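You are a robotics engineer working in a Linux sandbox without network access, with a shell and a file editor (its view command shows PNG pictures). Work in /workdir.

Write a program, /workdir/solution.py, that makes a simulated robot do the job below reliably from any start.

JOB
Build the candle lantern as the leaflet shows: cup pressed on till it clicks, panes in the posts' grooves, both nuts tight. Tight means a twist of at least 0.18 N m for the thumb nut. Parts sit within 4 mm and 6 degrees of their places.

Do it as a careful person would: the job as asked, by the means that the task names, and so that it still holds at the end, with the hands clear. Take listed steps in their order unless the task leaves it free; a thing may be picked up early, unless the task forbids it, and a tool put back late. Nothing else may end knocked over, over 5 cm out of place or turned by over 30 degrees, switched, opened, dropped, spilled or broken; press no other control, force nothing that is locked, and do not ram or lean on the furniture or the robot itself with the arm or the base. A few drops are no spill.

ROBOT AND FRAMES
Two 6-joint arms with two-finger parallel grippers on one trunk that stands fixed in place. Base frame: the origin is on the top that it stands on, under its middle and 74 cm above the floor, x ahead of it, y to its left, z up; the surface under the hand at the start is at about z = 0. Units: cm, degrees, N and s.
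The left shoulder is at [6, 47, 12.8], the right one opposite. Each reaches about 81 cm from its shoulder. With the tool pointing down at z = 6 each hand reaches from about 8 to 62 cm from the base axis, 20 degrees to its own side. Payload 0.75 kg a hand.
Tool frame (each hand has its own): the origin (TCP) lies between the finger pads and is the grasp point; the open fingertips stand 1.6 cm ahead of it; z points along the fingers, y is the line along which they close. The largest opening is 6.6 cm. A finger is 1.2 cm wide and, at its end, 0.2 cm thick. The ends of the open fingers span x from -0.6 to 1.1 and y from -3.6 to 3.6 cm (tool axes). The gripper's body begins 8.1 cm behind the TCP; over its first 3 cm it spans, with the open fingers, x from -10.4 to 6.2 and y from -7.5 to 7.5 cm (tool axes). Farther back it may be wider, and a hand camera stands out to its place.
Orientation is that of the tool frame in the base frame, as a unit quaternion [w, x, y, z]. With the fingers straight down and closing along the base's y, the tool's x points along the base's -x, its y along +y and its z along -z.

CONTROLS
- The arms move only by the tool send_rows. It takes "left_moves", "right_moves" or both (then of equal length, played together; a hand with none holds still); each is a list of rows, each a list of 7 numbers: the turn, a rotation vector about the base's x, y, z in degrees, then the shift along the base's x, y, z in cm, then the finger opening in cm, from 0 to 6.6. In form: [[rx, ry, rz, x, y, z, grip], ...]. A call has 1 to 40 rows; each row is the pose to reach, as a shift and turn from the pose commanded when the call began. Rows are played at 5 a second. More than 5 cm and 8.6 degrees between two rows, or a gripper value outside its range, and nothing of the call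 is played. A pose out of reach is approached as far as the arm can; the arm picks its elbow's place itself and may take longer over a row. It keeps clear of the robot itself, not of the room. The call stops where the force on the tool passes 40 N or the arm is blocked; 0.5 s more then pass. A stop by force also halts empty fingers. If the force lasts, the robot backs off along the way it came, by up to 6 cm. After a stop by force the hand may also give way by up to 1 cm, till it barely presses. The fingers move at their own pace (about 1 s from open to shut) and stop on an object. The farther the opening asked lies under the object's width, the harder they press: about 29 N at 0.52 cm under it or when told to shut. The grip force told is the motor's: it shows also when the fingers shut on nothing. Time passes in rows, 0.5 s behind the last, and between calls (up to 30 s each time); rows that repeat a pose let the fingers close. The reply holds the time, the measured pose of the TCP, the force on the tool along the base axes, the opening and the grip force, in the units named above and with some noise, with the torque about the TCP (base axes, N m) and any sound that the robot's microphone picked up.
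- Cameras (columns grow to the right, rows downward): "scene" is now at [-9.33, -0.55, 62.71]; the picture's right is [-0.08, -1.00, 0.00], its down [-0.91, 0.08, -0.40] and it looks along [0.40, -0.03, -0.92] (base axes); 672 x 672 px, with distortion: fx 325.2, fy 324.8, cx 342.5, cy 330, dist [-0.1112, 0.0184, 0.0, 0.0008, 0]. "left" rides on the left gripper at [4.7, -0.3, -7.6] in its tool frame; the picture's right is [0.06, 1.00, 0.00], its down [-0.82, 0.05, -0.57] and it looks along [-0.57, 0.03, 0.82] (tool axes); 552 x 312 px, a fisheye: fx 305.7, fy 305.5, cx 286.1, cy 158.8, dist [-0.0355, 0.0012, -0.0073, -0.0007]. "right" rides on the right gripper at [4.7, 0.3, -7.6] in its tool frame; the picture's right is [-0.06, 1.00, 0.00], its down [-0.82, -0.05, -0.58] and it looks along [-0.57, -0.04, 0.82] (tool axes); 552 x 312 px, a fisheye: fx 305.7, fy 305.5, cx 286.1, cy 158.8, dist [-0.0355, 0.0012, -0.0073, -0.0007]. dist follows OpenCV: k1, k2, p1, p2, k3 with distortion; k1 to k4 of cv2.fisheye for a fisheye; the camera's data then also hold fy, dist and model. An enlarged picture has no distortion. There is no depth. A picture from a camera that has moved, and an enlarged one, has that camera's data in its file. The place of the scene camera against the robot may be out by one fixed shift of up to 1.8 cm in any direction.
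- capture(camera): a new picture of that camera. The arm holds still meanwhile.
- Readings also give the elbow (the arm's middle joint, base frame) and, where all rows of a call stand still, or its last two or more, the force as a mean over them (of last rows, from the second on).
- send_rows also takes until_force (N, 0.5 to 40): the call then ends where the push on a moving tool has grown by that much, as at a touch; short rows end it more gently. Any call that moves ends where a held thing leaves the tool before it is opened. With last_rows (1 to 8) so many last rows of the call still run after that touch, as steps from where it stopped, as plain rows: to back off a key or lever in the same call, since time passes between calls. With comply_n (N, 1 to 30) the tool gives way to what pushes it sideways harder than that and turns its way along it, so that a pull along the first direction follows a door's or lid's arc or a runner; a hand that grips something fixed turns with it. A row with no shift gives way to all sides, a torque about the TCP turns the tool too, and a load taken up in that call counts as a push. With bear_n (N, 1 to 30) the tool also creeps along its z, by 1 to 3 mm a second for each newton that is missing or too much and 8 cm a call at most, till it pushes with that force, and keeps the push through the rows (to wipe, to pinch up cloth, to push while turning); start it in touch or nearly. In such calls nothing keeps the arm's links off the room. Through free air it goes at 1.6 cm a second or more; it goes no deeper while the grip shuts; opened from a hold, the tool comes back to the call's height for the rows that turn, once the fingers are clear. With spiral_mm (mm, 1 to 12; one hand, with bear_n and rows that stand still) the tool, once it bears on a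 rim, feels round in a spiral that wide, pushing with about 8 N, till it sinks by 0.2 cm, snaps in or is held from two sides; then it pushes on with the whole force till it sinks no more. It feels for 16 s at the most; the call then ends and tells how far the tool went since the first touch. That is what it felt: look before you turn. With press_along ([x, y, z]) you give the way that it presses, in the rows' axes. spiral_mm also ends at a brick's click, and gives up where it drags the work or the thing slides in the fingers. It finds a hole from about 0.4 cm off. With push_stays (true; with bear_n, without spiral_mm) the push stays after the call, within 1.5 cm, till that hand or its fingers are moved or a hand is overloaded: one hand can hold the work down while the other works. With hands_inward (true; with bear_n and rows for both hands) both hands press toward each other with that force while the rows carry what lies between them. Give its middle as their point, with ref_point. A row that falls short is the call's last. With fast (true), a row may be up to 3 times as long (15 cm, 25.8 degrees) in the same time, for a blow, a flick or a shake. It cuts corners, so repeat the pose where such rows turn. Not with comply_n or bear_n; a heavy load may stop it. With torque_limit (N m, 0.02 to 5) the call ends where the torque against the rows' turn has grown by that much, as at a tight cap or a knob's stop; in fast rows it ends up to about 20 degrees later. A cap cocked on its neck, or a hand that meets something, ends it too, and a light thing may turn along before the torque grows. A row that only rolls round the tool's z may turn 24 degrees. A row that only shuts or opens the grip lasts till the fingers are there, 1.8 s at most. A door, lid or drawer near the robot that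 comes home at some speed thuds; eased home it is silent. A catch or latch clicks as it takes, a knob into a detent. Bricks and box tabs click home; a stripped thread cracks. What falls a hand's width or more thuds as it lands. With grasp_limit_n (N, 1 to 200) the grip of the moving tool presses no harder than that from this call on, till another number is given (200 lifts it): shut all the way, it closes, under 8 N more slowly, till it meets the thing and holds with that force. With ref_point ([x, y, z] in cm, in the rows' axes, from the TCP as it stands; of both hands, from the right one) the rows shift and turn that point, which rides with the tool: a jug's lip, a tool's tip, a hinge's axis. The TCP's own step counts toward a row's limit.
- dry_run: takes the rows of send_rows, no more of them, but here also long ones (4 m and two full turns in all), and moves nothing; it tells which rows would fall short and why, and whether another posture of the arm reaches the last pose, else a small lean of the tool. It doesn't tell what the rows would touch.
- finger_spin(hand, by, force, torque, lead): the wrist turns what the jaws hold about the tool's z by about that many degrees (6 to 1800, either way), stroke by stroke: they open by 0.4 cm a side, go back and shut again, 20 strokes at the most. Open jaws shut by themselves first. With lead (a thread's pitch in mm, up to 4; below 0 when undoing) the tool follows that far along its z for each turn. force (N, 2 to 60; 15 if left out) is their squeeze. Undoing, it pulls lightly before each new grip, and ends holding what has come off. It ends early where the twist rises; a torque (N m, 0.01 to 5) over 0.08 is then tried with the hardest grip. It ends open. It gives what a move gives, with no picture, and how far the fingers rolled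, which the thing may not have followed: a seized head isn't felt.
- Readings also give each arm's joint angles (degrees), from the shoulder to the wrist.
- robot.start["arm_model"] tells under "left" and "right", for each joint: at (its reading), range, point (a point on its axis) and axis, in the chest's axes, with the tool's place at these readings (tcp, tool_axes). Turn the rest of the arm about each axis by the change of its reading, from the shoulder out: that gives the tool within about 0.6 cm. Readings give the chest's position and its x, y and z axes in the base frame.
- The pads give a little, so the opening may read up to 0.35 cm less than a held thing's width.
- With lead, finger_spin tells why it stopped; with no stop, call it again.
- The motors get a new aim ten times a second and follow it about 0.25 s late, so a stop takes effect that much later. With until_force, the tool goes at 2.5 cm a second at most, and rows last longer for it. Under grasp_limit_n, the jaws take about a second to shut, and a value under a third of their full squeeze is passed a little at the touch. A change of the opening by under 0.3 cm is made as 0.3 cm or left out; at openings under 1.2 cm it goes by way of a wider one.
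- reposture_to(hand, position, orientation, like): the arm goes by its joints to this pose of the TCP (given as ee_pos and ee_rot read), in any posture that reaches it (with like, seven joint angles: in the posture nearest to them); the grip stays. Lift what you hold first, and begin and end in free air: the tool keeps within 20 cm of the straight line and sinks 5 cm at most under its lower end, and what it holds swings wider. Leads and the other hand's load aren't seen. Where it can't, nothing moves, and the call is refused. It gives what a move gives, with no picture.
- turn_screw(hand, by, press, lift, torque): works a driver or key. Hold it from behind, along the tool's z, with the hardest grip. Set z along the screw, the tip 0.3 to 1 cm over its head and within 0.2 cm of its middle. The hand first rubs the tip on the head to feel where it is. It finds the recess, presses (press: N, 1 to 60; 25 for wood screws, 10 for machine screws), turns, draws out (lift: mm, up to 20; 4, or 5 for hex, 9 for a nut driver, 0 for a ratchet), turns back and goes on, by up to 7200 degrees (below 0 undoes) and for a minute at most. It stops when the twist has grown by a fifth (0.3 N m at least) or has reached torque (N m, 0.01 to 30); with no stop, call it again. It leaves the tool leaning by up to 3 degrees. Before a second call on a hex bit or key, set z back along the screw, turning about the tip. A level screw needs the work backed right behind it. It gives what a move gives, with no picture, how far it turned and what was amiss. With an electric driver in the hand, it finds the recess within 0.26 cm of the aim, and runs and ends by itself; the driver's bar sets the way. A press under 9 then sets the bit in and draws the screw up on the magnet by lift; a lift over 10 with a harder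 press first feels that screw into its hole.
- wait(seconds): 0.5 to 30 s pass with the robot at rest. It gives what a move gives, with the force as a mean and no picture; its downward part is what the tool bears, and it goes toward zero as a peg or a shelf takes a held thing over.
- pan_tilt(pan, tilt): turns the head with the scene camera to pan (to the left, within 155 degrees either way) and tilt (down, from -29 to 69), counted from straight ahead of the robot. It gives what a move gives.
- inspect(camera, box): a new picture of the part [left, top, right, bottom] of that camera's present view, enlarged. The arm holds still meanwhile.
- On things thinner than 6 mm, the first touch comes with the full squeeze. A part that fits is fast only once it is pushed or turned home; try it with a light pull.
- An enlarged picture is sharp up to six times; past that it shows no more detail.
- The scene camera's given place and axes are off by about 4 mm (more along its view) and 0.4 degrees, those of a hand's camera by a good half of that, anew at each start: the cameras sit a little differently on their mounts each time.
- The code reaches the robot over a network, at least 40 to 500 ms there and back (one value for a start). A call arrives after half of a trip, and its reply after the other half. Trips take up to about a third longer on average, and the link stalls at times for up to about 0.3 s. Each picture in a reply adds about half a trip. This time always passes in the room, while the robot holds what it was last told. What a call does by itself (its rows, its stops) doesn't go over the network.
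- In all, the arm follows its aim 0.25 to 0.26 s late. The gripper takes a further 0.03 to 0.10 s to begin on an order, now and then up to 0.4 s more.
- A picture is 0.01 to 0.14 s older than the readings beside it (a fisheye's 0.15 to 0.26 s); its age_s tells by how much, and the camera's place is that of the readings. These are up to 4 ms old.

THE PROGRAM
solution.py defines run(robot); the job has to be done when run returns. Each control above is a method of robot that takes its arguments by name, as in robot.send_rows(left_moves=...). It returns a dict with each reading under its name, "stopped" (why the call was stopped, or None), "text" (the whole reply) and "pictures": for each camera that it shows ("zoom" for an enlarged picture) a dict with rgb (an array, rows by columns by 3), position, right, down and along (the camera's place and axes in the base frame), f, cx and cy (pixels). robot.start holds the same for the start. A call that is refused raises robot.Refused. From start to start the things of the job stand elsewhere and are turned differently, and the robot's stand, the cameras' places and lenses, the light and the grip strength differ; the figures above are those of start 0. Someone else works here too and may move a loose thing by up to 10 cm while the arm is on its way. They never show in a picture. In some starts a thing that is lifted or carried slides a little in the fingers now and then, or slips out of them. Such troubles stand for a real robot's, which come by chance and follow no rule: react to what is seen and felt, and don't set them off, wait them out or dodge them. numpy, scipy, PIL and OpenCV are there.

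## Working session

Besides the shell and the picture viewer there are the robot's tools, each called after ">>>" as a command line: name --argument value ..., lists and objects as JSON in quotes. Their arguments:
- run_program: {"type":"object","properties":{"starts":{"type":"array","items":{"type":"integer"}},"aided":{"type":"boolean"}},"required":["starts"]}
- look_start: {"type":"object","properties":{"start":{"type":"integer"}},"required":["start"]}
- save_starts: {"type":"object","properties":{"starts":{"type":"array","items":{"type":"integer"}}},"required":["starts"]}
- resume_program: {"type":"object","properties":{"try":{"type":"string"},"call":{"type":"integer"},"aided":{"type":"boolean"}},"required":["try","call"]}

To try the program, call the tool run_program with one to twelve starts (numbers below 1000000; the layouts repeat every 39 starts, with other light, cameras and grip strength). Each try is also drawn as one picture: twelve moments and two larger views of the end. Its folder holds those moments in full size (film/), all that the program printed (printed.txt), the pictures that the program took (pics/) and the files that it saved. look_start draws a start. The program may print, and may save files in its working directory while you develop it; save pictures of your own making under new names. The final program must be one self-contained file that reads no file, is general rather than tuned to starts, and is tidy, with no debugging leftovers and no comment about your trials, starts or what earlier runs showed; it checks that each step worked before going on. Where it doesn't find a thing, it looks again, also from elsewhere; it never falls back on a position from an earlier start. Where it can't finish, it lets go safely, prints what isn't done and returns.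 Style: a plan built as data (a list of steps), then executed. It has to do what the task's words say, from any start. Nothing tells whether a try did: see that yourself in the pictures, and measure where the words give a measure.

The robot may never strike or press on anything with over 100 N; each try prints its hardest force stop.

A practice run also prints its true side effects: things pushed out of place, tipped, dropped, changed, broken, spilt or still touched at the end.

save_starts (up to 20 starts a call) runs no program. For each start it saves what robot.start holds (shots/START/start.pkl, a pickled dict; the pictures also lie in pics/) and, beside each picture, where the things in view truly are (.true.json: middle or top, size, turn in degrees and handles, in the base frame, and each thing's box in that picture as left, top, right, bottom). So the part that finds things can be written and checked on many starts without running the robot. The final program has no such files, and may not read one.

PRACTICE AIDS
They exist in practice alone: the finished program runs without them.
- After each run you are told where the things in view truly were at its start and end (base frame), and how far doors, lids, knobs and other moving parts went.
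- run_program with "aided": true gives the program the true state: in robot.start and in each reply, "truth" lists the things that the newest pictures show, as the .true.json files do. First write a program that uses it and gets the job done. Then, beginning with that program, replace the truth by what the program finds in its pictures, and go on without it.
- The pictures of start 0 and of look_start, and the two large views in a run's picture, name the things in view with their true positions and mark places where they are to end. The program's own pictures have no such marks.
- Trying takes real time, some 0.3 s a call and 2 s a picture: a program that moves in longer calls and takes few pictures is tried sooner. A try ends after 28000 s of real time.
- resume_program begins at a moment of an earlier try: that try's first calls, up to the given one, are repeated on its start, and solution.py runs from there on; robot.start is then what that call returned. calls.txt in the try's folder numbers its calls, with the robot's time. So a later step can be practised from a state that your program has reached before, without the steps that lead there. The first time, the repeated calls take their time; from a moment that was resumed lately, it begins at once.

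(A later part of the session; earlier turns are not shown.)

>>> run_program --starts '[176,177,178,179,180,181,182,183,184,185,186,188]'

```text
start 176: the program ran to its end; ended at 1863 s after 1112 calls; force stops 0; side effects: none; picture: runs/083_start176/film.png
truly, at the start (base frame, cm): lantern base middle [45.3, -5.6, 9.5], turned -104.0 degrees; beeswax candle middle [23.9, -13.7, 3.5], turned -109.0 degrees; corner post middle [47.5, 25.4, 8.5], turned -90.0 degrees; glass pane middle [45.5, -29.4, 7.0], turned 0.0 degrees; corner post middle [47.5, 19.8, 8.5], turned 0.0 degrees; glass pane middle [45.5, -34.4, 7.0], turned 0.0 degrees; corner post middle [47.5, 14.2, 8.5], turned -90.0 degrees; glass pane middle [45.5, -39.6, 7.0], turned 0.0 degrees; corner post middle [47.5, 8.6, 8.5], turned 180.0 degrees; glass pane middle [45.5, -44.4, 7.0], turned 0.0 degrees; top frame middle [25.7, 28.8, 0.8], turned -168.0 degrees; copper hood middle [22.6, -24.0, 2.8], turned -149.0 degrees; strap handle middle [42.4, -57.4, 3.8], turned -1.0 degrees; candle cup middle [30.6, 14.3, 1.7], turned -85.0 degrees; thumb nut middle [44.8, -23.2, 0.8], turned -86.0 degrees; thumb nut middle [33.7, -49.5, 0.8], turned 65.0 degrees
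truly, at the end (base frame, cm): lantern base middle [15.7, -8.4, 9.5], turned -139.0 degrees; beeswax candle middle [15.7, -8.4, 7.1], turned -173.0 degrees; corner post middle [9.0, -8.0, 8.7], turned -49.0 degrees; glass pane middle [12.2, -11.6, 8.7], turned 131.0 degrees; corner post middle [15.3, -15.2, 8.7], turned 41.0 degrees; glass pane middle [18.9, -12.0, 8.7], turned 41.0 degrees; corner post middle [22.5, -8.9, 8.7], turned 131.0 degrees; glass pane middle [12.6, -4.8, 8.7], turned 41.0 degrees; corner post middle [16.2, -1.7, 8.7], turned -139.0 degrees; glass pane middle [19.3, -5.2, 8.7], turned 131.0 degrees; top frame middle [15.8, -8.5, 16.0], turned 41.0 degrees; copper hood middle [15.8, -8.5, 18.8], turned -139.0 degrees; strap handle middle [15.8, -8.5, 20.6], turned 41.0 degrees; candle cup middle [15.7, -8.4, 3.9], turned -128.0 degrees; thumb nut middle [22.2, -2.9, 17.9], turned 165.0 degrees; thumb nut middle [9.3, -14.0, 17.9], turned -45.0 degrees
set nut 1 on its rod: a move was cut short
set nut 1 on its rod: a move was cut short
the lantern is built

start 177: the program ran to its end; ended at 2071 s after 1086 calls; force stops 0; side effects: none; picture: runs/083_start177/film.png
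truly, at the start (base frame, cm): lantern base middle [35.0, 4.4, 9.5], turned -103.0 degrees; beeswax candle middle [33.5, -23.2, 3.5], turned 113.0 degrees; corner post middle [42.5, 40.4, 8.5], turned -90.0 degrees; glass pane middle [40.5, -14.4, 7.0], turned 0.0 degrees; corner post middle [42.5, 34.8, 8.5], turned 0.0 degrees; glass pane middle [40.5, -19.4, 7.0], turned 0.0 degrees; corner post middle [42.5, 29.2, 8.5], turned -90.0 degrees; glass pane middle [40.5, -24.6, 7.0], turned 0.0 degrees; corner post middle [42.5, 23.6, 8.5], turned 180.0 degrees; glass pane middle [40.5, -29.4, 7.0], turned 0.0 degrees; top frame middle [10.4, 24.4, 0.8], turned 3.0 degrees; copper hood middle [17.4, -10.5, 2.8], turned -7.0 degrees; strap handle middle [50.1, -15.1, 3.8], turned 91.0 degrees; candle cup middle [16.9, 3.4, 1.7], turned 54.0 degrees; thumb nut middle [7.8, -27.3, 0.8], turned 8.0 degrees; thumb nut middle [3.3, -22.0, 0.8], turned 50.0 degrees
truly, at the end (base frame, cm): lantern base middle [16.3, -5.9, 9.5], turned -134.0 degrees; beeswax candle middle [16.4, -5.9, 7.1], turned 120.0 degrees; corner post middle [23.1, -5.8, 8.7], turned 135.0 degrees; glass pane middle [12.9, -9.4, 8.7], turned 136.0 degrees; corner post middle [16.4, -12.7, 8.7], turned 46.0 degrees; glass pane middle [19.7, -9.2, 8.7], turned 46.0 degrees; corner post middle [9.5, -6.0, 8.7], turned -44.0 degrees; glass pane middle [12.8, -2.6, 8.7], turned 46.0 degrees; corner post middle [16.2, 0.9, 8.7], turned -134.0 degrees; glass pane middle [19.7, -2.5, 8.7], turned 136.0 degrees; top frame middle [16.3, -6.0, 16.0], turned -134.0 degrees; copper hood middle [16.3, -6.1, 18.8], turned 46.0 degrees; strap handle middle [16.3, -6.0, 20.6], turned 46.0 degrees; candle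 cup middle [16.3, -5.9, 3.9], turned 44.0 degrees; thumb nut middle [22.2, 0.2, 17.9], turned 28.0 degrees; thumb nut middle [10.4, -12.0, 17.9], turned 154.0 degrees
the lantern is built

start 178: the program ran to its end; ended at 2310 s after 1111 calls; force stops 0; side effects: none; picture: runs/083_start178/film.png
truly, at the start (base frame, cm): lantern base middle [28.5, 6.0, 9.5], turned -87.0 degrees; beeswax candle middle [27.7, -8.8, 3.5], turned -34.0 degrees; corner post middle [32.5, 40.4, 8.5], turned -90.0 degrees; glass pane middle [30.5, -14.4, 7.0], turned 0.0 degrees; corner post middle [32.5, 34.8, 8.5], turned 0.0 degrees; glass pane middle [30.5, -19.4, 7.0], turned 0.0 degrees; corner post middle [32.5, 29.2, 8.5], turned -90.0 degrees; glass pane middle [30.5, -24.6, 7.0], turned 0.0 degrees; corner post middle [32.5, 23.6, 8.5], turned 180.0 degrees; glass pane middle [30.5, -29.4, 7.0], turned 0.0 degrees; top frame middle [-0.5, 26.4, 0.8], turned -46.0 degrees; copper hood middle [4.9, -19.1, 2.8], turned 89.0 degrees; strap handle middle [13.4, -30.6, 3.8], turned 174.0 degrees; candle cup middle [15.0, -17.1, 1.7], turned -34.0 degrees; thumb nut middle [17.4, -6.1, 0.8], turned -22.0 degrees; thumb nut middle [15.9, 9.3, 0.8], turned 138.0 degrees
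truly, at the end (base frame, cm): lantern base middle [16.6, -5.6, 9.5], turned -124.0 degrees; corner post middle [10.0, -6.9, 8.7], turned -32.0 degrees; glass pane middle [14.1, -9.6, 8.7], turned 146.0 degrees; corner post middle [15.3, 1.1, 8.7], turned -124.0 degrees; glass pane middle [20.6, -8.2, 8.7], turned 57.0 degrees; corner post middle [23.3, -4.2, 8.7], turned 147.0 degrees; glass pane middle [12.6, -2.8, 8.7], turned 56.0 degrees; corner post middle [18.0, -12.2, 8.7], turned 56.0 degrees; glass pane middle [19.3, -1.5, 8.7], turned 146.0 degrees; top frame middle [16.6, -5.6, 16.0], turned -124.0 degrees; copper hood middle [16.6, -5.6, 18.8], turned 56.0 degrees; strap handle middle [16.6, -5.6, 20.6], turned -124.0 degrees; candle cup middle [16.6, -5.6, 3.9], turned -158.0 degrees; thumb nut middle [21.4, 1.5, 17.9], turned -33.0 degrees; thumb nut middle [11.9, -12.7, 17.9], turned 39.0 degrees
slide pane 4 in: the pane does not sit right
put the top frame on: the frame meets something on its way in
set nut 1 on its rod: a move was cut short
the lantern is built

start 179: the program ran to its end; ended at 2010 s after 1091 calls; force stops 0; side effects: none; picture: runs/083_start179/film.png
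truly, at the start (base frame, cm): lantern base middle [42.9, 11.5, 9.5], turned -158.0 degrees; beeswax candle middle [27.6, -33.9, 3.5], turned 71.0 degrees; corner post middle [47.5, 45.4, 8.5], turned -90.0 degrees; glass pane middle [45.5, -9.4, 7.0], turned 0.0 degrees; corner post middle [47.5, 39.8, 8.5], turned 0.0 degrees; glass pane middle [45.5, -14.4, 7.0], turned 0.0 degrees; corner post middle [47.5, 34.2, 8.5], turned -90.0 degrees; glass pane middle [45.5, -19.6, 7.0], turned 0.0 degrees; corner post middle [47.5, 28.6, 8.5], turned 180.0 degrees; glass pane middle [45.5, -24.4, 7.0], turned 0.0 degrees; top frame middle [25.3, 38.4, 0.8], turned 73.0 degrees; copper hood middle [29.3, -23.6, 2.8], turned 143.0 degrees; strap handle middle [27.8, -3.9, 3.8], turned -176.0 degrees; candle cup middle [18.4, 13.6, 1.7], turned -92.0 degrees; thumb nut middle [32.8, -14.2, 0.8], turned 159.0 degrees; thumb nut middle [12.7, -3.7, 0.8], turned 47.0 degrees
truly, at the end (base frame, cm): lantern base middle [16.1, -5.4, 9.5], turned -135.0 degrees; beeswax candle middle [16.1, -5.4, 7.1], turned 146.0 degrees; corner post middle [22.9, -5.4, 8.7], turned 135.0 degrees; glass pane middle [12.8, -8.8, 8.7], turned 135.0 degrees; corner post middle [16.1, -12.2, 8.7], turned 45.0 degrees; glass pane middle [19.5, -8.9, 8.7], turned 44.0 degrees; corner post middle [9.3, -5.4, 8.7], turned -45.0 degrees; glass pane middle [12.8, -2.0, 8.7], turned 45.0 degrees; corner post middle [16.1, 1.4, 8.7], turned -135.0 degrees; glass pane middle [19.6, -1.9, 8.7], turned 135.0 degrees; top frame middle [16.1, -5.5, 16.0], turned -135.0 degrees; copper hood middle [16.1, -5.6, 18.8], turned 135.0 degrees; strap handle middle [16.1, -5.5, 20.6], turned -135.0 degrees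; candle cup middle [16.1, -5.4, 3.9], turned -18.0 degrees; thumb nut middle [22.1, 0.6, 17.9], turned 158.0 degrees; thumb nut middle [10.1, -11.4, 17.9], turned 91.0 degrees
the lantern is built

start 180: the program ran to its end; ended at 2062 s after 1022 calls; force stops 0; side effects: none; picture: runs/083_start180/film.png
truly, at the start (base frame, cm): lantern base middle [30.2, 12.6, 9.5], turned -90.0 degrees; beeswax candle middle [32.2, -1.1, 3.5], turned -125.0 degrees; corner post middle [47.5, 45.4, 8.5], turned -90.0 degrees; glass pane middle [45.5, -9.4, 7.0], turned 0.0 degrees; corner post middle [47.5, 39.8, 8.5], turned 0.0 degrees; glass pane middle [45.5, -14.4, 7.0], turned 0.0 degrees; corner post middle [47.5, 34.2, 8.5], turned -90.0 degrees; glass pane middle [45.5, -19.6, 7.0], turned 0.0 degrees; corner post middle [47.5, 28.6, 8.5], turned 180.0 degrees; glass pane middle [45.5, -24.4, 7.0], turned 0.0 degrees; top frame middle [31.0, 40.3, 0.8], turned 94.0 degrees; copper hood middle [16.6, -12.4, 2.8], turned 131.0 degrees; strap handle middle [42.8, -34.9, 3.8], turned -148.0 degrees; candle cup middle [16.6, 6.2, 1.7], turned 15.0 degrees; thumb nut middle [42.2, -3.5, 0.8], turned 139.0 degrees; thumb nut middle [56.3, -11.9, 0.8], turned 144.0 degrees
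truly, at the end (base frame, cm): lantern base middle [19.4, -8.2, 9.5], turned -154.0 degrees; beeswax candle middle [19.5, -8.3, 7.1], turned -129.0 degrees; corner post middle [21.6, -1.7, 8.7], turned -153.0 degrees; glass pane middle [15.1, -10.3, 8.7], turned 116.0 degrees; corner post middle [17.3, -14.6, 8.7], turned 26.0 degrees; glass pane middle [21.6, -12.4, 8.7], turned 26.0 degrees; corner post middle [13.0, -6.0, 8.7], turned -63.0 degrees; glass pane middle [17.3, -3.8, 8.7], turned 26.0 degrees; corner post middle [25.9, -10.3, 8.7], turned 116.0 degrees; glass pane middle [23.7, -6.0, 8.7], turned 117.0 degrees; top frame middle [19.5, -8.1, 16.0], turned 26.0 degrees; copper hood middle [19.5, -8.1, 18.8], turned -154.0 degrees; strap handle middle [19.4, -8.2, 20.6], turned -154.0 degrees; candle cup middle [19.4, -8.2, 3.9], turned -34.0 degrees; thumb nut middle [27.0, -4.4, 17.9], turned -175.0 degrees; thumb nut middle [11.8, -12.0, 17.9], turned -6.0 degrees
put the strap on: a move was cut short
the lantern is built

start 181: the program ran to its end; ended at 1798 s after 1055 calls; force stops 0; side effects: none; picture: runs/083_start181/film.png
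truly, at the start (base frame, cm): lantern base middle [34.0, 2.0, 9.5], turned -179.0 degrees; beeswax candle middle [15.5, -30.6, 3.5], turned -93.0 degrees; corner post middle [37.5, 35.4, 8.5], turned -90.0 degrees; glass pane middle [35.5, -19.4, 7.0], turned 0.0 degrees; corner post middle [37.5, 29.8, 8.5], turned 0.0 degrees; glass pane middle [35.5, -24.4, 7.0], turned 0.0 degrees; corner post middle [37.5, 24.2, 8.5], turned -90.0 degrees; glass pane middle [35.5, -29.6, 7.0], turned 0.0 degrees; corner post middle [37.5, 18.6, 8.5], turned 180.0 degrees; glass pane middle [35.5, -34.4, 7.0], turned 0.0 degrees; top frame middle [6.8, 21.0, 0.8], turned 137.0 degrees; copper hood middle [2.6, -29.9, 2.8], turned -44.0 degrees; strap handle middle [27.4, -45.4, 3.8], turned 127.0 degrees; candle cup middle [10.9, 1.9, 1.7], turned 97.0 degrees; thumb nut middle [42.7, -8.2, 0.8], turned -166.0 degrees; thumb nut middle [20.8, -22.4, 0.8], turned 127.0 degrees
truly, at the end (base frame, cm): lantern base middle [16.1, -5.3, 9.5], turned -137.0 degrees; beeswax candle middle [16.1, -5.3, 7.1], turned -36.0 degrees; corner post middle [22.9, -5.6, 8.7], turned 133.0 degrees; glass pane middle [12.6, -8.6, 8.7], turned 133.0 degrees; corner post middle [15.8, -12.1, 8.7], turned 43.0 degrees; glass pane middle [19.3, -8.8, 8.7], turned 43.0 degrees; corner post middle [9.3, -5.1, 8.7], turned -47.0 degrees; glass pane middle [12.8, -1.9, 8.7], turned 43.0 degrees; corner post middle [16.4, 1.4, 8.7], turned -137.0 degrees; glass pane middle [19.7, -2.1, 8.7], turned 133.0 degrees; top frame middle [16.1, -5.4, 16.0], turned 43.0 degrees; copper hood middle [16.1, -5.5, 18.8], turned -137.0 degrees; strap handle middle [16.1, -5.4, 20.6], turned -137.0 degrees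; candle cup middle [16.1, -5.3, 3.9], turned 154.0 degrees; thumb nut middle [22.3, 0.4, 17.9], turned -154.0 degrees; thumb nut middle [9.9, -11.1, 17.9], turned 3.0 degrees
the lantern is built

start 182: the program ran to its end; ended at 1846 s after 1044 calls; force stops 0; side effects: none; picture: runs/083_start182/film.png
truly, at the start (base frame, cm): lantern base middle [40.7, 8.5, 9.5], turned -86.0 degrees; beeswax candle middle [20.6, 16.8, 3.5], turned 34.0 degrees; corner post middle [47.5, 45.4, 8.5], turned -90.0 degrees; glass pane middle [45.5, -9.4, 7.0], turned 0.0 degrees; corner post middle [47.5, 39.8, 8.5], turned 0.0 degrees; glass pane middle [45.5, -14.4, 7.0], turned 0.0 degrees; corner post middle [47.5, 34.2, 8.5], turned -90.0 degrees; glass pane middle [45.5, -19.6, 7.0], turned 0.0 degrees; corner post middle [47.5, 28.6, 8.5], turned 180.0 degrees; glass pane middle [45.5, -24.4, 7.0], turned 0.0 degrees; top frame middle [33.5, 48.3, 0.8], turned 13.0 degrees; copper hood middle [30.9, -22.1, 2.8], turned 83.0 degrees; strap handle middle [48.6, -32.5, 3.8], turned -156.0 degrees; candle cup middle [37.3, 25.4, 1.7], turned -113.0 degrees; thumb nut middle [52.8, 6.5, 0.8], turned -91.0 degrees; thumb nut middle [29.5, 11.9, 0.8], turned 159.0 degrees
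truly, at the end (base frame, cm): lantern base middle [15.9, -5.3, 9.5], turned -140.0 degrees; beeswax candle middle [15.9, -5.3, 7.1], turned -1.0 degrees; corner post middle [16.5, 1.5, 8.7], turned -139.0 degrees; glass pane middle [12.4, -8.4, 8.7], turned 130.0 degrees; corner post middle [15.4, -12.0, 8.7], turned 40.0 degrees; glass pane middle [19.1, -8.9, 8.7], turned 40.0 degrees; corner post middle [9.2, -4.7, 8.7], turned -49.0 degrees; glass pane middle [12.8, -1.7, 8.7], turned 40.0 degrees; corner post middle [22.7, -5.8, 8.7], turned 130.0 degrees; glass pane middle [19.6, -2.3, 8.7], turned 130.0 degrees; top frame middle [15.9, -5.2, 16.0], turned -140.0 degrees; copper hood middle [16.0, -5.2, 18.8], turned 130.0 degrees; strap handle middle [15.9, -5.3, 20.6], turned -140.0 degrees; candle cup middle [15.9, -5.3, 3.9], turned -87.0 degrees; thumb nut middle [9.4, -10.8, 17.9], turned -65.0 degrees; thumb nut middle [22.4, 0.2, 17.9], turned -95.0 degrees
put post 1 in: the nut is not where it was
the lantern is built

start 183: the program ran to its end; ended at 1778 s after 1042 calls; force stops 0; side effects: none; picture: runs/083_start183/film.png
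truly, at the start (base frame, cm): lantern base middle [45.2, 7.1, 9.5], turned -77.0 degrees; beeswax candle middle [32.6, 17.2, 3.5], turned -64.0 degrees; corner post middle [47.5, 45.4, 8.5], turned -90.0 degrees; glass pane middle [45.5, -9.4, 7.0], turned 0.0 degrees; corner post middle [47.5, 39.8, 8.5], turned 0.0 degrees; glass pane middle [45.5, -14.4, 7.0], turned 0.0 degrees; corner post middle [47.5, 34.2, 8.5], turned -90.0 degrees; glass pane middle [45.5, -19.6, 7.0], turned 0.0 degrees; corner post middle [47.5, 28.6, 8.5], turned 180.0 degrees; glass pane middle [45.5, -24.4, 7.0], turned 0.0 degrees; top frame middle [35.2, 32.0, 0.8], turned -87.0 degrees; copper hood middle [18.0, -16.4, 2.8], turned 80.0 degrees; strap handle middle [35.7, -25.5, 3.8], turned -89.0 degrees; candle cup middle [29.0, 9.4, 1.7], turned 27.0 degrees; thumb nut middle [28.1, -23.2, 0.8], turned 129.0 degrees; thumb nut middle [9.2, -20.0, 0.8], turned 143.0 degrees
truly, at the end (base frame, cm): lantern base middle [19.2, -6.3, 9.5], turned -148.0 degrees; beeswax candle middle [19.2, -6.4, 7.1], turned -122.0 degrees; corner post middle [20.8, 0.3, 8.7], turned -148.0 degrees; glass pane middle [15.2, -9.0, 8.7], turned 122.0 degrees; corner post middle [17.7, -12.9, 8.7], turned 32.0 degrees; glass pane middle [21.8, -10.4, 8.7], turned 32.0 degrees; corner post middle [12.6, -4.8, 8.7], turned -58.0 degrees; glass pane middle [16.8, -2.2, 8.7], turned 32.0 degrees; corner post middle [25.8, -7.8, 8.7], turned 122.0 degrees; glass pane middle [23.3, -3.8, 8.7], turned 122.0 degrees; top frame middle [19.2, -6.3, 16.0], turned -148.0 degrees; copper hood middle [19.1, -6.4, 18.8], turned 122.0 degrees; strap handle middle [19.1, -6.3, 20.6], turned -148.0 degrees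; candle cup middle [19.2, -6.3, 3.9], turned -17.0 degrees; thumb nut middle [26.4, -1.8, 17.9], turned -14.0 degrees; thumb nut middle [12.0, -10.8, 17.9], turned 145.0 degrees
the lantern is built

start 184: the program ran to its end; ended at 1839 s after 1007 calls; force stops 0; side effects: none; picture: runs/083_start184/film.png
truly, at the start (base frame, cm): lantern base middle [42.6, 6.7, 9.5], turned -111.0 degrees; beeswax candle middle [29.9, 5.5, 3.5], turned -91.0 degrees; corner post middle [47.5, 45.4, 8.5], turned -90.0 degrees; glass pane middle [45.5, -9.4, 7.0], turned 0.0 degrees; corner post middle [47.5, 39.8, 8.5], turned 0.0 degrees; glass pane middle [45.5, -14.4, 7.0], turned 0.0 degrees; corner post middle [47.5, 34.2, 8.5], turned -90.0 degrees; glass pane middle [45.5, -19.6, 7.0], turned 0.0 degrees; corner post middle [47.5, 28.6, 8.5], turned 180.0 degrees; glass pane middle [45.5, -24.4, 7.0], turned 0.0 degrees; top frame middle [27.4, 41.3, 0.8], turned 0.0 degrees; copper hood middle [15.9, -31.0, 2.8], turned 110.0 degrees; strap handle middle [32.3, -21.9, 3.8], turned 79.0 degrees; candle cup middle [15.8, 4.8, 1.7], turned -93.0 degrees; thumb nut middle [15.9, -15.2, 0.8], turned -8.0 degrees; thumb nut middle [38.7, -38.4, 0.8], turned 27.0 degrees
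truly, at the end (base frame, cm): lantern base middle [15.8, -6.5, 9.5], turned -135.0 degrees; beeswax candle middle [15.8, -6.5, 7.1], turned -107.0 degrees; corner post middle [22.6, -6.5, 8.7], turned 135.0 degrees; glass pane middle [12.3, -9.8, 8.7], turned 134.0 degrees; corner post middle [15.8, -13.3, 8.7], turned 45.0 degrees; glass pane middle [19.2, -9.8, 8.7], turned 45.0 degrees; corner post middle [9.0, -6.4, 8.7], turned -45.0 degrees; glass pane middle [12.5, -3.0, 8.7], turned 45.0 degrees; corner post middle [15.9, 0.4, 8.7], turned -135.0 degrees; glass pane middle [19.2, -3.0, 8.7], turned 135.0 degrees; top frame middle [15.8, -6.5, 16.0], turned -135.0 degrees; copper hood middle [15.8, -6.5, 18.8], turned 135.0 degrees; strap handle middle [15.8, -6.5, 20.6], turned 45.0 degrees; candle cup middle [15.8, -6.5, 3.9], turned -108.0 degrees; thumb nut middle [9.8, -12.4, 18.5], turned -142.0 degrees; thumb nut middle [21.9, -0.5, 18.1], turned -23.0 degrees
run nut 1 down: the nut 1 does not turn freely
run nut 1 down: the right hand does not reach
run nut 1 down: the right hand does not reach
run nut 1 down: the right hand does not reach
run nut 1 down: the right hand does not reach
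run nut 1 down: the right hand does not reach
run nut 1 down: the right hand does not reach
run nut 1 down: the right hand does not reach
run nut 1 down: the right hand does not reach
run nut 1 down: the right hand does not reach
not done: run nut 1 down; run nut 2 down; check the nuts; tighten the nuts; check the lantern

start 185: the program ran to its end; ended at 1668 s after 969 calls; force stops 0; side effects: none; picture: runs/083_start185/film.png
truly, at the start (base frame, cm): lantern base middle [45.0, 6.4, 9.5], turned -77.0 degrees; beeswax candle middle [25.5, -23.7, 3.5], turned 45.0 degrees; corner post middle [47.5, 45.4, 8.5], turned -90.0 degrees; glass pane middle [45.5, -9.4, 7.0], turned 0.0 degrees; corner post middle [47.5, 39.8, 8.5], turned 0.0 degrees; glass pane middle [45.5, -14.4, 7.0], turned 0.0 degrees; corner post middle [47.5, 34.2, 8.5], turned -90.0 degrees; glass pane middle [45.5, -19.6, 7.0], turned 0.0 degrees; corner post middle [47.5, 28.6, 8.5], turned 180.0 degrees; glass pane middle [45.5, -24.4, 7.0], turned 0.0 degrees; top frame middle [31.6, 42.1, 0.8], turned 9.0 degrees; copper hood middle [31.8, -12.9, 2.8], turned 178.0 degrees; strap handle middle [43.5, -39.1, 3.8], turned -113.0 degrees; candle cup middle [20.7, -4.8, 1.7], turned 31.0 degrees; thumb nut middle [35.4, -26.6, 0.8], turned 168.0 degrees; thumb nut middle [13.6, -17.9, 0.8], turned -1.0 degrees
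truly, at the end (base frame, cm): lantern base middle [16.1, -5.6, 9.5], turned -122.0 degrees; corner post middle [9.5, -7.2, 8.7], turned -32.0 degrees; glass pane middle [13.7, -9.7, 8.7], turned 148.0 degrees; corner post middle [14.6, 1.0, 8.7], turned -121.0 degrees; glass pane middle [20.3, -8.1, 8.7], turned 58.0 degrees; corner post middle [22.8, -4.1, 8.7], turned 148.0 degrees; glass pane middle [12.0, -3.0, 8.7], turned 58.0 degrees; corner post middle [17.7, -12.2, 8.7], turned 58.0 degrees; glass pane middle [18.8, -1.5, 8.7], turned 148.0 degrees; top frame middle [16.2, -5.6, 16.0], turned -122.0 degrees; copper hood middle [16.2, -5.7, 18.8], turned -122.0 degrees; strap handle middle [16.2, -5.5, 20.6], turned -122.0 degrees; candle cup middle [16.1, -5.6, 3.9], turned 118.0 degrees; thumb nut middle [20.6, 1.6, 17.9], turned -68.0 degrees; thumb nut middle [11.7, -12.8, 17.9], turned -143.0 degrees
the lantern is built

start 186: the program ran to its end; ended at 1987 s after 1108 calls; force stops 0; side effects: none; picture: runs/083_start186/film.png
truly, at the start (base frame, cm): lantern base middle [43.6, -0.7, 9.5], turned -126.0 degrees; beeswax candle middle [18.9, -33.8, 3.5], turned 70.0 degrees; corner post middle [47.5, 35.4, 8.5], turned -90.0 degrees; glass pane middle [45.5, -19.4, 7.0], turned 0.0 degrees; corner post middle [47.5, 29.8, 8.5], turned 0.0 degrees; glass pane middle [45.5, -24.4, 7.0], turned 0.0 degrees; corner post middle [47.5, 24.2, 8.5], turned -90.0 degrees; glass pane middle [45.5, -29.6, 7.0], turned 0.0 degrees; corner post middle [47.5, 18.6, 8.5], turned 180.0 degrees; glass pane middle [45.5, -34.4, 7.0], turned 0.0 degrees; top frame middle [18.8, 27.9, 0.8], turned -62.0 degrees; copper hood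 middle [22.9, -10.1, 2.8], turned -152.0 degrees; strap handle middle [36.2, -29.7, 3.8], turned -93.0 degrees; candle cup middle [15.0, 3.0, 1.7], turned 114.0 degrees; thumb nut middle [7.0, -11.0, 0.8], turned 146.0 degrees; thumb nut middle [27.8, -26.2, 0.8], turned 131.0 degrees
truly, at the end (base frame, cm): lantern base middle [16.0, -4.4, 9.5], turned -139.0 degrees; beeswax candle middle [15.9, -4.3, 7.1], turned 62.0 degrees; corner post middle [22.7, -4.8, 8.7], turned 131.0 degrees; glass pane middle [12.4, -7.4, 8.7], turned 131.0 degrees; corner post middle [15.5, -11.1, 8.7], turned 41.0 degrees; glass pane middle [19.1, -7.9, 8.7], turned 41.0 degrees; corner post middle [9.2, -3.9, 8.7], turned -49.0 degrees; glass pane middle [12.8, -0.7, 8.7], turned 41.0 degrees; corner post middle [16.4, 2.4, 8.7], turned -139.0 degrees; glass pane middle [19.6, -1.1, 8.7], turned 131.0 degrees; top frame middle [16.0, -4.4, 16.0], turned -139.0 degrees; copper hood middle [16.0, -4.4, 18.8], turned -48.0 degrees; strap handle middle [16.0, -4.3, 20.6], turned -139.0 degrees; candle cup middle [16.0, -4.4, 3.9], turned 110.0 degrees; thumb nut middle [9.6, -9.9, 17.9], turned -146.0 degrees; thumb nut middle [22.4, 1.2, 17.9], turned 112.0 degrees
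slide pane 1 in: the nut is not where it was
put the top frame on: the frame meets something on its way in
the lantern is built

start 188: the program ran to its end; ended at 1768 s after 1023 calls; force stops 0; side effects: none; picture: runs/083_start188/film.png
truly, at the start (base frame, cm): lantern base middle [33.8, 12.9, 9.5], turned -80.0 degrees; beeswax candle middle [29.3, -2.4, 3.5], turned -146.0 degrees; corner post middle [42.5, 45.4, 8.5], turned -90.0 degrees; glass pane middle [40.5, -9.4, 7.0], turned 0.0 degrees; corner post middle [42.5, 39.8, 8.5], turned 0.0 degrees; glass pane middle [40.5, -14.4, 7.0], turned 0.0 degrees; corner post middle [42.5, 34.2, 8.5], turned -90.0 degrees; glass pane middle [40.5, -19.6, 7.0], turned 0.0 degrees; corner post middle [42.5, 28.6, 8.5], turned 180.0 degrees; glass pane middle [40.5, -24.4, 7.0], turned 0.0 degrees; top frame middle [12.5, 23.5, 0.8], turned -174.0 degrees; copper hood middle [48.7, 10.7, 2.8], turned -177.0 degrees; strap handle middle [11.3, -32.0, 3.8], turned 7.0 degrees; candle cup middle [51.5, 27.3, 1.7], turned -13.0 degrees; thumb nut middle [10.5, -14.6, 0.8], turned 154.0 degrees; thumb nut middle [37.2, -36.0, 0.8], turned 65.0 degrees
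truly, at the end (base frame, cm): lantern base middle [16.5, -5.2, 9.5], turned -136.0 degrees; beeswax candle middle [16.5, -5.2, 7.1], turned -148.0 degrees; corner post middle [16.7, 1.7, 8.7], turned -136.0 degrees; glass pane middle [13.2, -8.5, 8.7], turned 133.0 degrees; corner post middle [16.4, -11.9, 8.7], turned 43.0 degrees; glass pane middle [19.9, -8.6, 8.7], turned 44.0 degrees; corner post middle [9.7, -5.0, 8.7], turned -46.0 degrees; glass pane middle [13.2, -1.7, 8.7], turned 44.0 degrees; corner post middle [23.3, -5.3, 8.7], turned 133.0 degrees; glass pane middle [20.0, -1.8, 8.7], turned 133.0 degrees; top frame middle [16.5, -5.1, 16.0], turned 43.0 degrees; copper hood middle [16.6, -5.1, 18.8], turned 133.0 degrees; strap handle middle [16.5, -5.1, 20.6], turned 43.0 degrees; candle cup middle [16.5, -5.2, 3.9], turned -74.0 degrees; thumb nut middle [10.4, -11.0, 17.9], turned 30.0 degrees; thumb nut middle [22.7, 0.7, 17.9], turned -60.0 degrees
the lantern is built
```

```bash
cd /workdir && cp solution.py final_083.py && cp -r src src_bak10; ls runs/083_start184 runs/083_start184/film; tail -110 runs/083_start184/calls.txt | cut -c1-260
```

```text
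runs/083_start184:
calls.txt
film
film.png
pics
printed.txt
solution.py

runs/083_start184/film:
00_0s.png
01_46s.png
02_136s.png
03_219s.png
04_342s.png
05_657s.png
06_811s.png
07_1111s.png
08_1370s.png
09_1548s.png
10_1799s.png
11_1839s.png
898 1607.8 s send_rows
899 1608.1 s capture
900 1608.5 s inspect
901 1611.3 s send_rows
902 1612.8 s send_rows
903 1614.4 s send_rows
904 1616.0 s send_rows
905 1617.6 s send_rows
906 1619.7 s send_rows
907 1621.9 s send_rows
908 1628.5 s send_rows
909 1631.1 s send_rows
910 1631.4 s capture
911 1633.5 s send_rows
912 1633.7 s inspect
913 1636.1 s send_rows
914 1642.9 s send_rows
915 1645.6 s send_rows
916 1645.9 s capture
917 1646.3 s inspect
918 1649.1 s send_rows
919 1650.6 s send_rows
920 1652.2 s send_rows
921 1653.8 s send_rows
922 1655.3 s send_rows
923 1656.9 s send_rows
924 1658.5 s send_rows
925 1660.0 s send_rows
926 1662.2 s send_rows
927 1668.8 s send_rows
928 1671.6 s send_rows
929 1671.9 s capture
930 1674.0 s send_rows
931 1674.3 s inspect
932 1676.6 s send_rows
933 1683.3 s send_rows
934 1686.1 s send_rows
935 1686.3 s capture
936 1686.7 s inspect
937 1689.5 s send_rows
938 1691.1 s send_rows
939 1692.7 s send_rows
940 1694.2 s send_rows
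941 1695.8 s send_rows
942 1697.4 s send_rows
943 1699.0 s send_rows
944 1701.1 s send_rows
945 1703.3 s send_rows
946 1709.9 s send_rows
947 1712.5 s send_rows
948 1712.7 s capture
949 1714.8 s send_rows
950 1715.1 s inspect
951 1717.5 s send_rows
952 1724.1 s send_rows
953 1726.9 s send_rows
954 1727.2 s capture
955 1727.5 s inspect
956 1730.3 s send_rows
957 1731.9 s send_rows
958 1733.5 s send_rows
959 1735.1 s send_rows
960 1736.6 s send_rows
961 1738.2 s send_rows
962 1739.8 s send_rows
963 1741.3 s send_rows
964 1742.9 s send_rows
965 1745.1 s send_rows
966 1747.2 s send_rows
967 1753.9 s send_rows
968 1756.4 s send_rows
969 1756.7 s capture
970 1758.8 s send_rows
971 1759.0 s inspect
972 1761.4 s send_rows
973 1768.0 s send_rows
974 1770.8 s send_rows
975 1771.1 s capture
976 1771.4 s inspect
977 1774.3 s send_rows
978 1775.9 s send_rows
979 1777.4 s send_rows
980 1779.0 s send_rows
981 1780.5 s send_rows
982 1782.1 s send_rows
983 1783.7 s send_rows
984 1785.2 s send_rows
985 1787.4 s send_rows
986 1789.6 s send_rows
987 1796.2 s send_rows
988 1798.8 s send_rows
989 1799.0 s capture
990 1801.1 s send_rows
991 1801.4 s inspect
992 1803.8 s send_rows
993 1810.5 s send_rows
994 1813.2 s send_rows
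995 1813.5 s capture
996 1813.9 s inspect
997 1816.7 s send_rows
998 1818.2 s send_rows
999 1819.8 s send_rows
1000 1821.3 s send_rows
1001 1822.9 s send_rows
1002 1824.5 s send_rows
1003 1826.7 s send_rows
1004 1828.8 s send_rows
1005 1835.5 s send_rows
1006 1838.2 s send_rows
1007 1838.5 s capture
```

View /workdir/runs/083_start184/film.png

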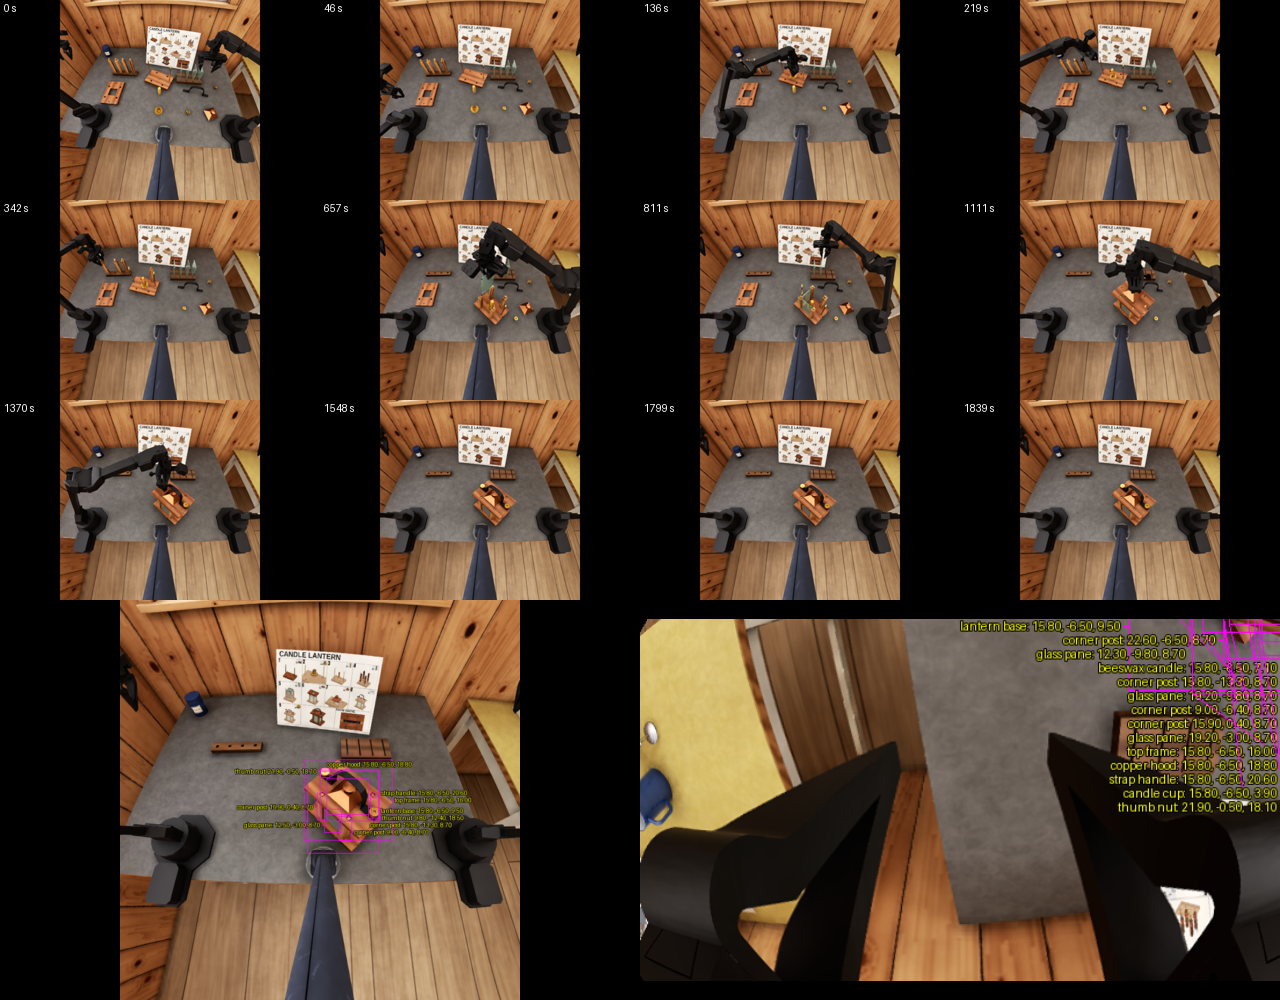

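```bash
cd /workdir && cat src/f_arm.py
```

```text
# ---------------------------------------------------------------- moving the arms

class Trouble(Exception):
    """A step did not go as it should; it may be tried again."""


class Setback(Exception):
    """A part that was built in has left its seat, so earlier steps have to be done again."""


class Play:
    """The dead bands of an arm's joints: how far an aim must lead its joint before friction lets it go."""

    HALF = np.array([0.17, 0.8, 0.38, 0.18, 0.26, 0.15])
    SCATTER = np.array([0.06, 0.15, 0.15, 0.08, 0.13, 0.1])

    def __init__(self):
        self.bands = np.c_[np.zeros(6), self.HALF]  # middle and half width
        self.doubt = np.array([np.diag([1.0, 0.1]) * half**2 for half in self.HALF])

    def lead(self, way):
        return self.bands[:, 0] + way * self.bands[:, 1]

    def learn(self, way, short, travel):
        """Take in how far the joints, last moving that way, have stopped short."""
        growth = np.c_[self.SCATTER**2 * (0.15 + travel / 2), self.HALF**2 * travel / 2000]
        doubt = self.doubt + growth[:, None] * np.eye(2)
        row = np.c_[np.ones(6), way]
        spread = np.einsum("jab,jb->ja", doubt, row)
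        gain = np.abs(way)[:, None] * spread / (np.sum(spread * row, 1) + self.SCATTER**2)[:, None]
        self.bands = self.bands + gain * short[:, None]
        self.bands[:, 1] = self.bands[:, 1].clip(0.3 * self.HALF, 2 * self.HALF)
        self.doubt = doubt - gain[:, :, None] * spread[:, None]


class Arm:
    """One arm: where it is, what it was told, and what it holds."""

    def __init__(self, start, side):
        self.side, self.linkage, self.play = side, Linkage(start, side), Play()
        self.hand = Body(side + " hand")
        self.limbs = [Body(side + " limb", limb_shape(3.2, span)) for span in self.linkage.lengths[:2]]
        self.pedestal = Body(side + " pedestal", pedestal_shape(), flat(*self.linkage.shoulder[:2]))
        self.note(start)
        self.mount = inv(self.linkage.told(self.joints)) @ camera_pose(start["pictures"][side])
        self.camera = Body(side + " camera", None, self.mount, self.hand)
        self.aim, self.way = self.joints, np.zeros(6)
        self.opening, self.held = WIDE, None
        self.failed = []  # poses of the tool at which a grip has not come about

    def note(self, reply):
        self.width, self.squeeze = reply[self.side + "_grip_width"], reply[self.side + "_grip_force"]
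        self.force = np.array(reply[self.side + "_ft_force"])
        self.moment = np.array(reply[self.side + "_moment"])
        self.hand.shape = hand_shape(round(self.width, 1))
        self.stand(self.linkage.read(reply, self.side))

    def stand(self, joints):
        self.joints = joints
        self.hand.pose = self.linkage.real(joints)
        for limb, frame in zip(self.limbs, self.linkage.limb_poses(joints)):
            limb.pose = frame

    def aims(self, path):
        """Aims that lead the joints along a path: they go to the middle of the joints' play, then ahead of the joints."""
        at, aims = self.joints, []
        self.way = np.zeros(6)
        for joints in (at, *path):
            self.way, at = (self.way + (joints - at) / 0.06).clip(-1, 1), joints
            aims.append(joints + self.play.lead(self.way))
        return aims

    def rows(self, aims, openings=None):
        origin = self.linkage.told(self.aim)
        return [[*np.roll(offset(self.linkage.told(aim), origin), 3).tolist(), opening]
                for aim, opening in zip(aims, openings or [self.opening] * len(aims))]

    def line(self, goal, start=None):
        """Joint angles along the straight way to goal, or None where a part of it is out of reach."""
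        start = self.hand.pose if start is None else start
        step = offset(goal, start)
        count = int(max(length(step[:3]) / 1.5, length(step[3:]) / 5)) + 1
        path = [self.linkage.solve(moved(start, step * k / count), self.linkage.STRETCH + 0.8)
                for k in range(1, count + 1)]
        return None if any(joints is None for joints in path) else path


def spread(paths, stride):
    """Paths that are played together ({arm: postures}) in steps of stride cm at most, without their starts."""
    dense = {arm: [] for arm in paths}
    for legs in zip(*map(pairwise, paths.values())):
        count = max(arm.linkage.rows_for(*leg, stride) for arm, leg in zip(paths, legs))
        for arm, leg in zip(paths, legs):
            dense[arm] += list(np.linspace(*leg, count + 1)[1:])
    return dense


class Rig:
    """The robot's controls, with both arms kept track of."""

    def __init__(self, robot):
        self.robot = robot
        self.left, self.right = self.arms = [Arm(robot.start, side) for side in ("left", "right")]
        self.heard = ""

    def bodies(self):
        return [body for arm in self.arms for body in (arm.hand, *arm.limbs)]

    def note(self, reply):
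        for arm in self.arms:
            arm.note(reply)
        self.heard += "".join(line for line in reply["text"].splitlines() if line.startswith("heard"))
        return reply

    def send(self, aims, openings=None, **options):
        """Give the arms their aims ({arm: joint angles}), one a row."""
        moves = {arm.side + "_moves": arm.rows(path, openings) for arm, path in aims.items()}
        reply = self.note(self.robot.send_rows(**moves, **options))
        for arm, path in aims.items():
            arm.aim = path[-1]
            if reply["stopped"] or "out of reach" in reply["text"]:
                arm.aim, arm.way = arm.joints, np.zeros(6)
        return reply["stopped"]

    def drive(self, paths, stride=3.0, **options):
        """Lead arms together along their paths, at about stride cm a row; gives why they stopped, if they did."""
        paths = spread({arm: [arm.joints, *path] for arm, path in paths.items()}, stride)
        total = max(map(len, paths.values()))
        for first in range(0, total, 28):
            legs = {arm: [arm.joints, *path[first:first + 28]] for arm, path in paths.items()}
            aims = spread({arm: [arm.aim, *arm.aims(leg[1:])] for arm, leg in legs.items()}, 4.1)
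            rest = 2 * (first + 28 >= total)
            stopped = self.send({arm: path + path[-1:] * rest for arm, path in aims.items()}, **options)
            if stopped:
                return stopped
            for arm, leg in legs.items():
                arm.play.learn(arm.way, leg[-1] - arm.joints, length(leg[-1] - leg[0]))
        return None

    def travel(self, paths, stride=3.0):
        if self.drive(paths, stride):
            raise Trouble("a move was cut short")

    def grip(self, arms, opening, **options):
        for arm in arms:
            arm.opening = opening
        self.drive({arm: [arm.joints] for arm in arms}, **options)

    def ease(self, arm):
        """Take the aims to the middle of the joints' play, so that the arm neither pushes nor drifts when shaken."""
        self.drive({arm: [arm.joints]})

    def roll(self, arm, moves, **options):
        """Roll the tool and work the fingers, and leave the other joints be; moves are (turn, opening), one a row."""
        turns, openings = zip(*moves)
        arm.opening = openings[-1]
        return self.send({arm: [arm.aim + turn * np.eye(6)[5] for turn in np.cumsum(turns)]}, openings, **options)

    def push(self, arm, joints, force):
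        """From a posture in touch with something, push straight down on it with about a force."""
        lead = arm.linkage.give(joints, -force * Z)
        aim = joints + arm.play.lead((lead * Linkage.STIFFNESS).clip(-1, 1)) + lead
        return self.send({arm: spread({arm: [arm.aim, aim]}, 0.5)[arm] + [aim] * 3})

    def bear(self, arm, goal, force, stride):
        """Lead the tool straight to goal while it pushes with about a force."""
        path = arm.line(goal)
        if path is None:
            raise Trouble(f"the {arm.side} hand does not reach")
        self.lean(arm, path, force, stride)

    def lean(self, arm, path, force, stride):
        """Lead an arm through postures while its tool pushes with about a force."""
        aims = [aim + arm.linkage.give(joints, force) for aim, joints in zip(arm.aims(path)[1:], path)]
        aims = spread({arm: [arm.aim, *aims]}, stride)[arm] + aims[-1:] * 2
        if any(self.send({arm: aims[first:first + 40]}) for first in range(0, len(aims), 40)):
            raise Trouble("a push was cut short")

    def rub(self, arm, goal, radius, force):
        """Lead the tool twice round a small circle about goal, while it bears down with about a force."""
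        circle = ring(radius, 0, sides=12)
        path = [arm.linkage.solve(shifted(goal, shift), 60) for shift in (*circle, *circle[::-1], 0 * Z)]
        if any(joints is None for joints in path):
            raise Trouble(f"the {arm.side} hand does not reach")
        self.lean(arm, path, -force * Z, 1.0)

    def slide(self, arm, goal, stride=1.5):
        """Take the tool straight to goal."""
        path = arm.line(goal)
        if path is None:
            raise Trouble(f"the {arm.side} hand does not reach")
        self.travel({arm: path}, stride)

    def nudge(self, arm, goal, point, shift):
        """Shift a point of the tool, and take back a part of the tool's turn from goal."""
        at = arm.hand.pose @ pose(point)
        turn = offset(goal, at)[3:]
        roll = (turn @ at[:3, 2]) * at[:3, 2]
        turn = turn * (length(turn - roll) > 0.5) + roll * (length(turn - roll) <= 0.5) * (length(roll) > 0.12)
        self.slide(arm, moved(at, np.r_[shift, 0.6 * turn]) @ pose(-np.asarray(point)))

    def settle(self, arm, goal, point=(0, 0, 0), within=0.08, tries=6):
        """Correct until a point of the tool is where it belongs at goal."""
        for _ in range(tries):
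            miss = apply(goal, point) - apply(arm.hand.pose, point)
            if length(miss * [1, 1, 0.4]) < within:
                break
            self.nudge(arm, goal, point, miss)

    def creep(self, arm, goal, point=(0, 0, 0), step=0.3, push=7.0, way=-Z):
        """Go along way to goal in small steps, or till the resistance has grown by push; gives the way left."""
        free, bands, stalls, touched = [], arm.play.bands, 0, False
        while True:
            before = apply(arm.hand.pose, point)
            miss = apply(goal, point) - before
            left = miss @ way
            if left < 0.1 or stalls > push / 3 or (touched and free and -arm.force @ way > np.median(free) + push):
                arm.play.bands = bands
                return left
            ahead = np.clip(left, 0.15, step)
            self.nudge(arm, goal, point, (stalls == 0) * 0.8 * (miss - left * way) + ahead * way)
            stalls = 0 if (apply(arm.hand.pose, point) - before) @ way > 0.45 * ahead else stalls + 1
            touched = bool(stalls or (touched and free and -arm.force @ way > np.median(free) + 3))
            if not touched:
                free.append(-arm.force @ way)
                bands = arm.play.bands
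```

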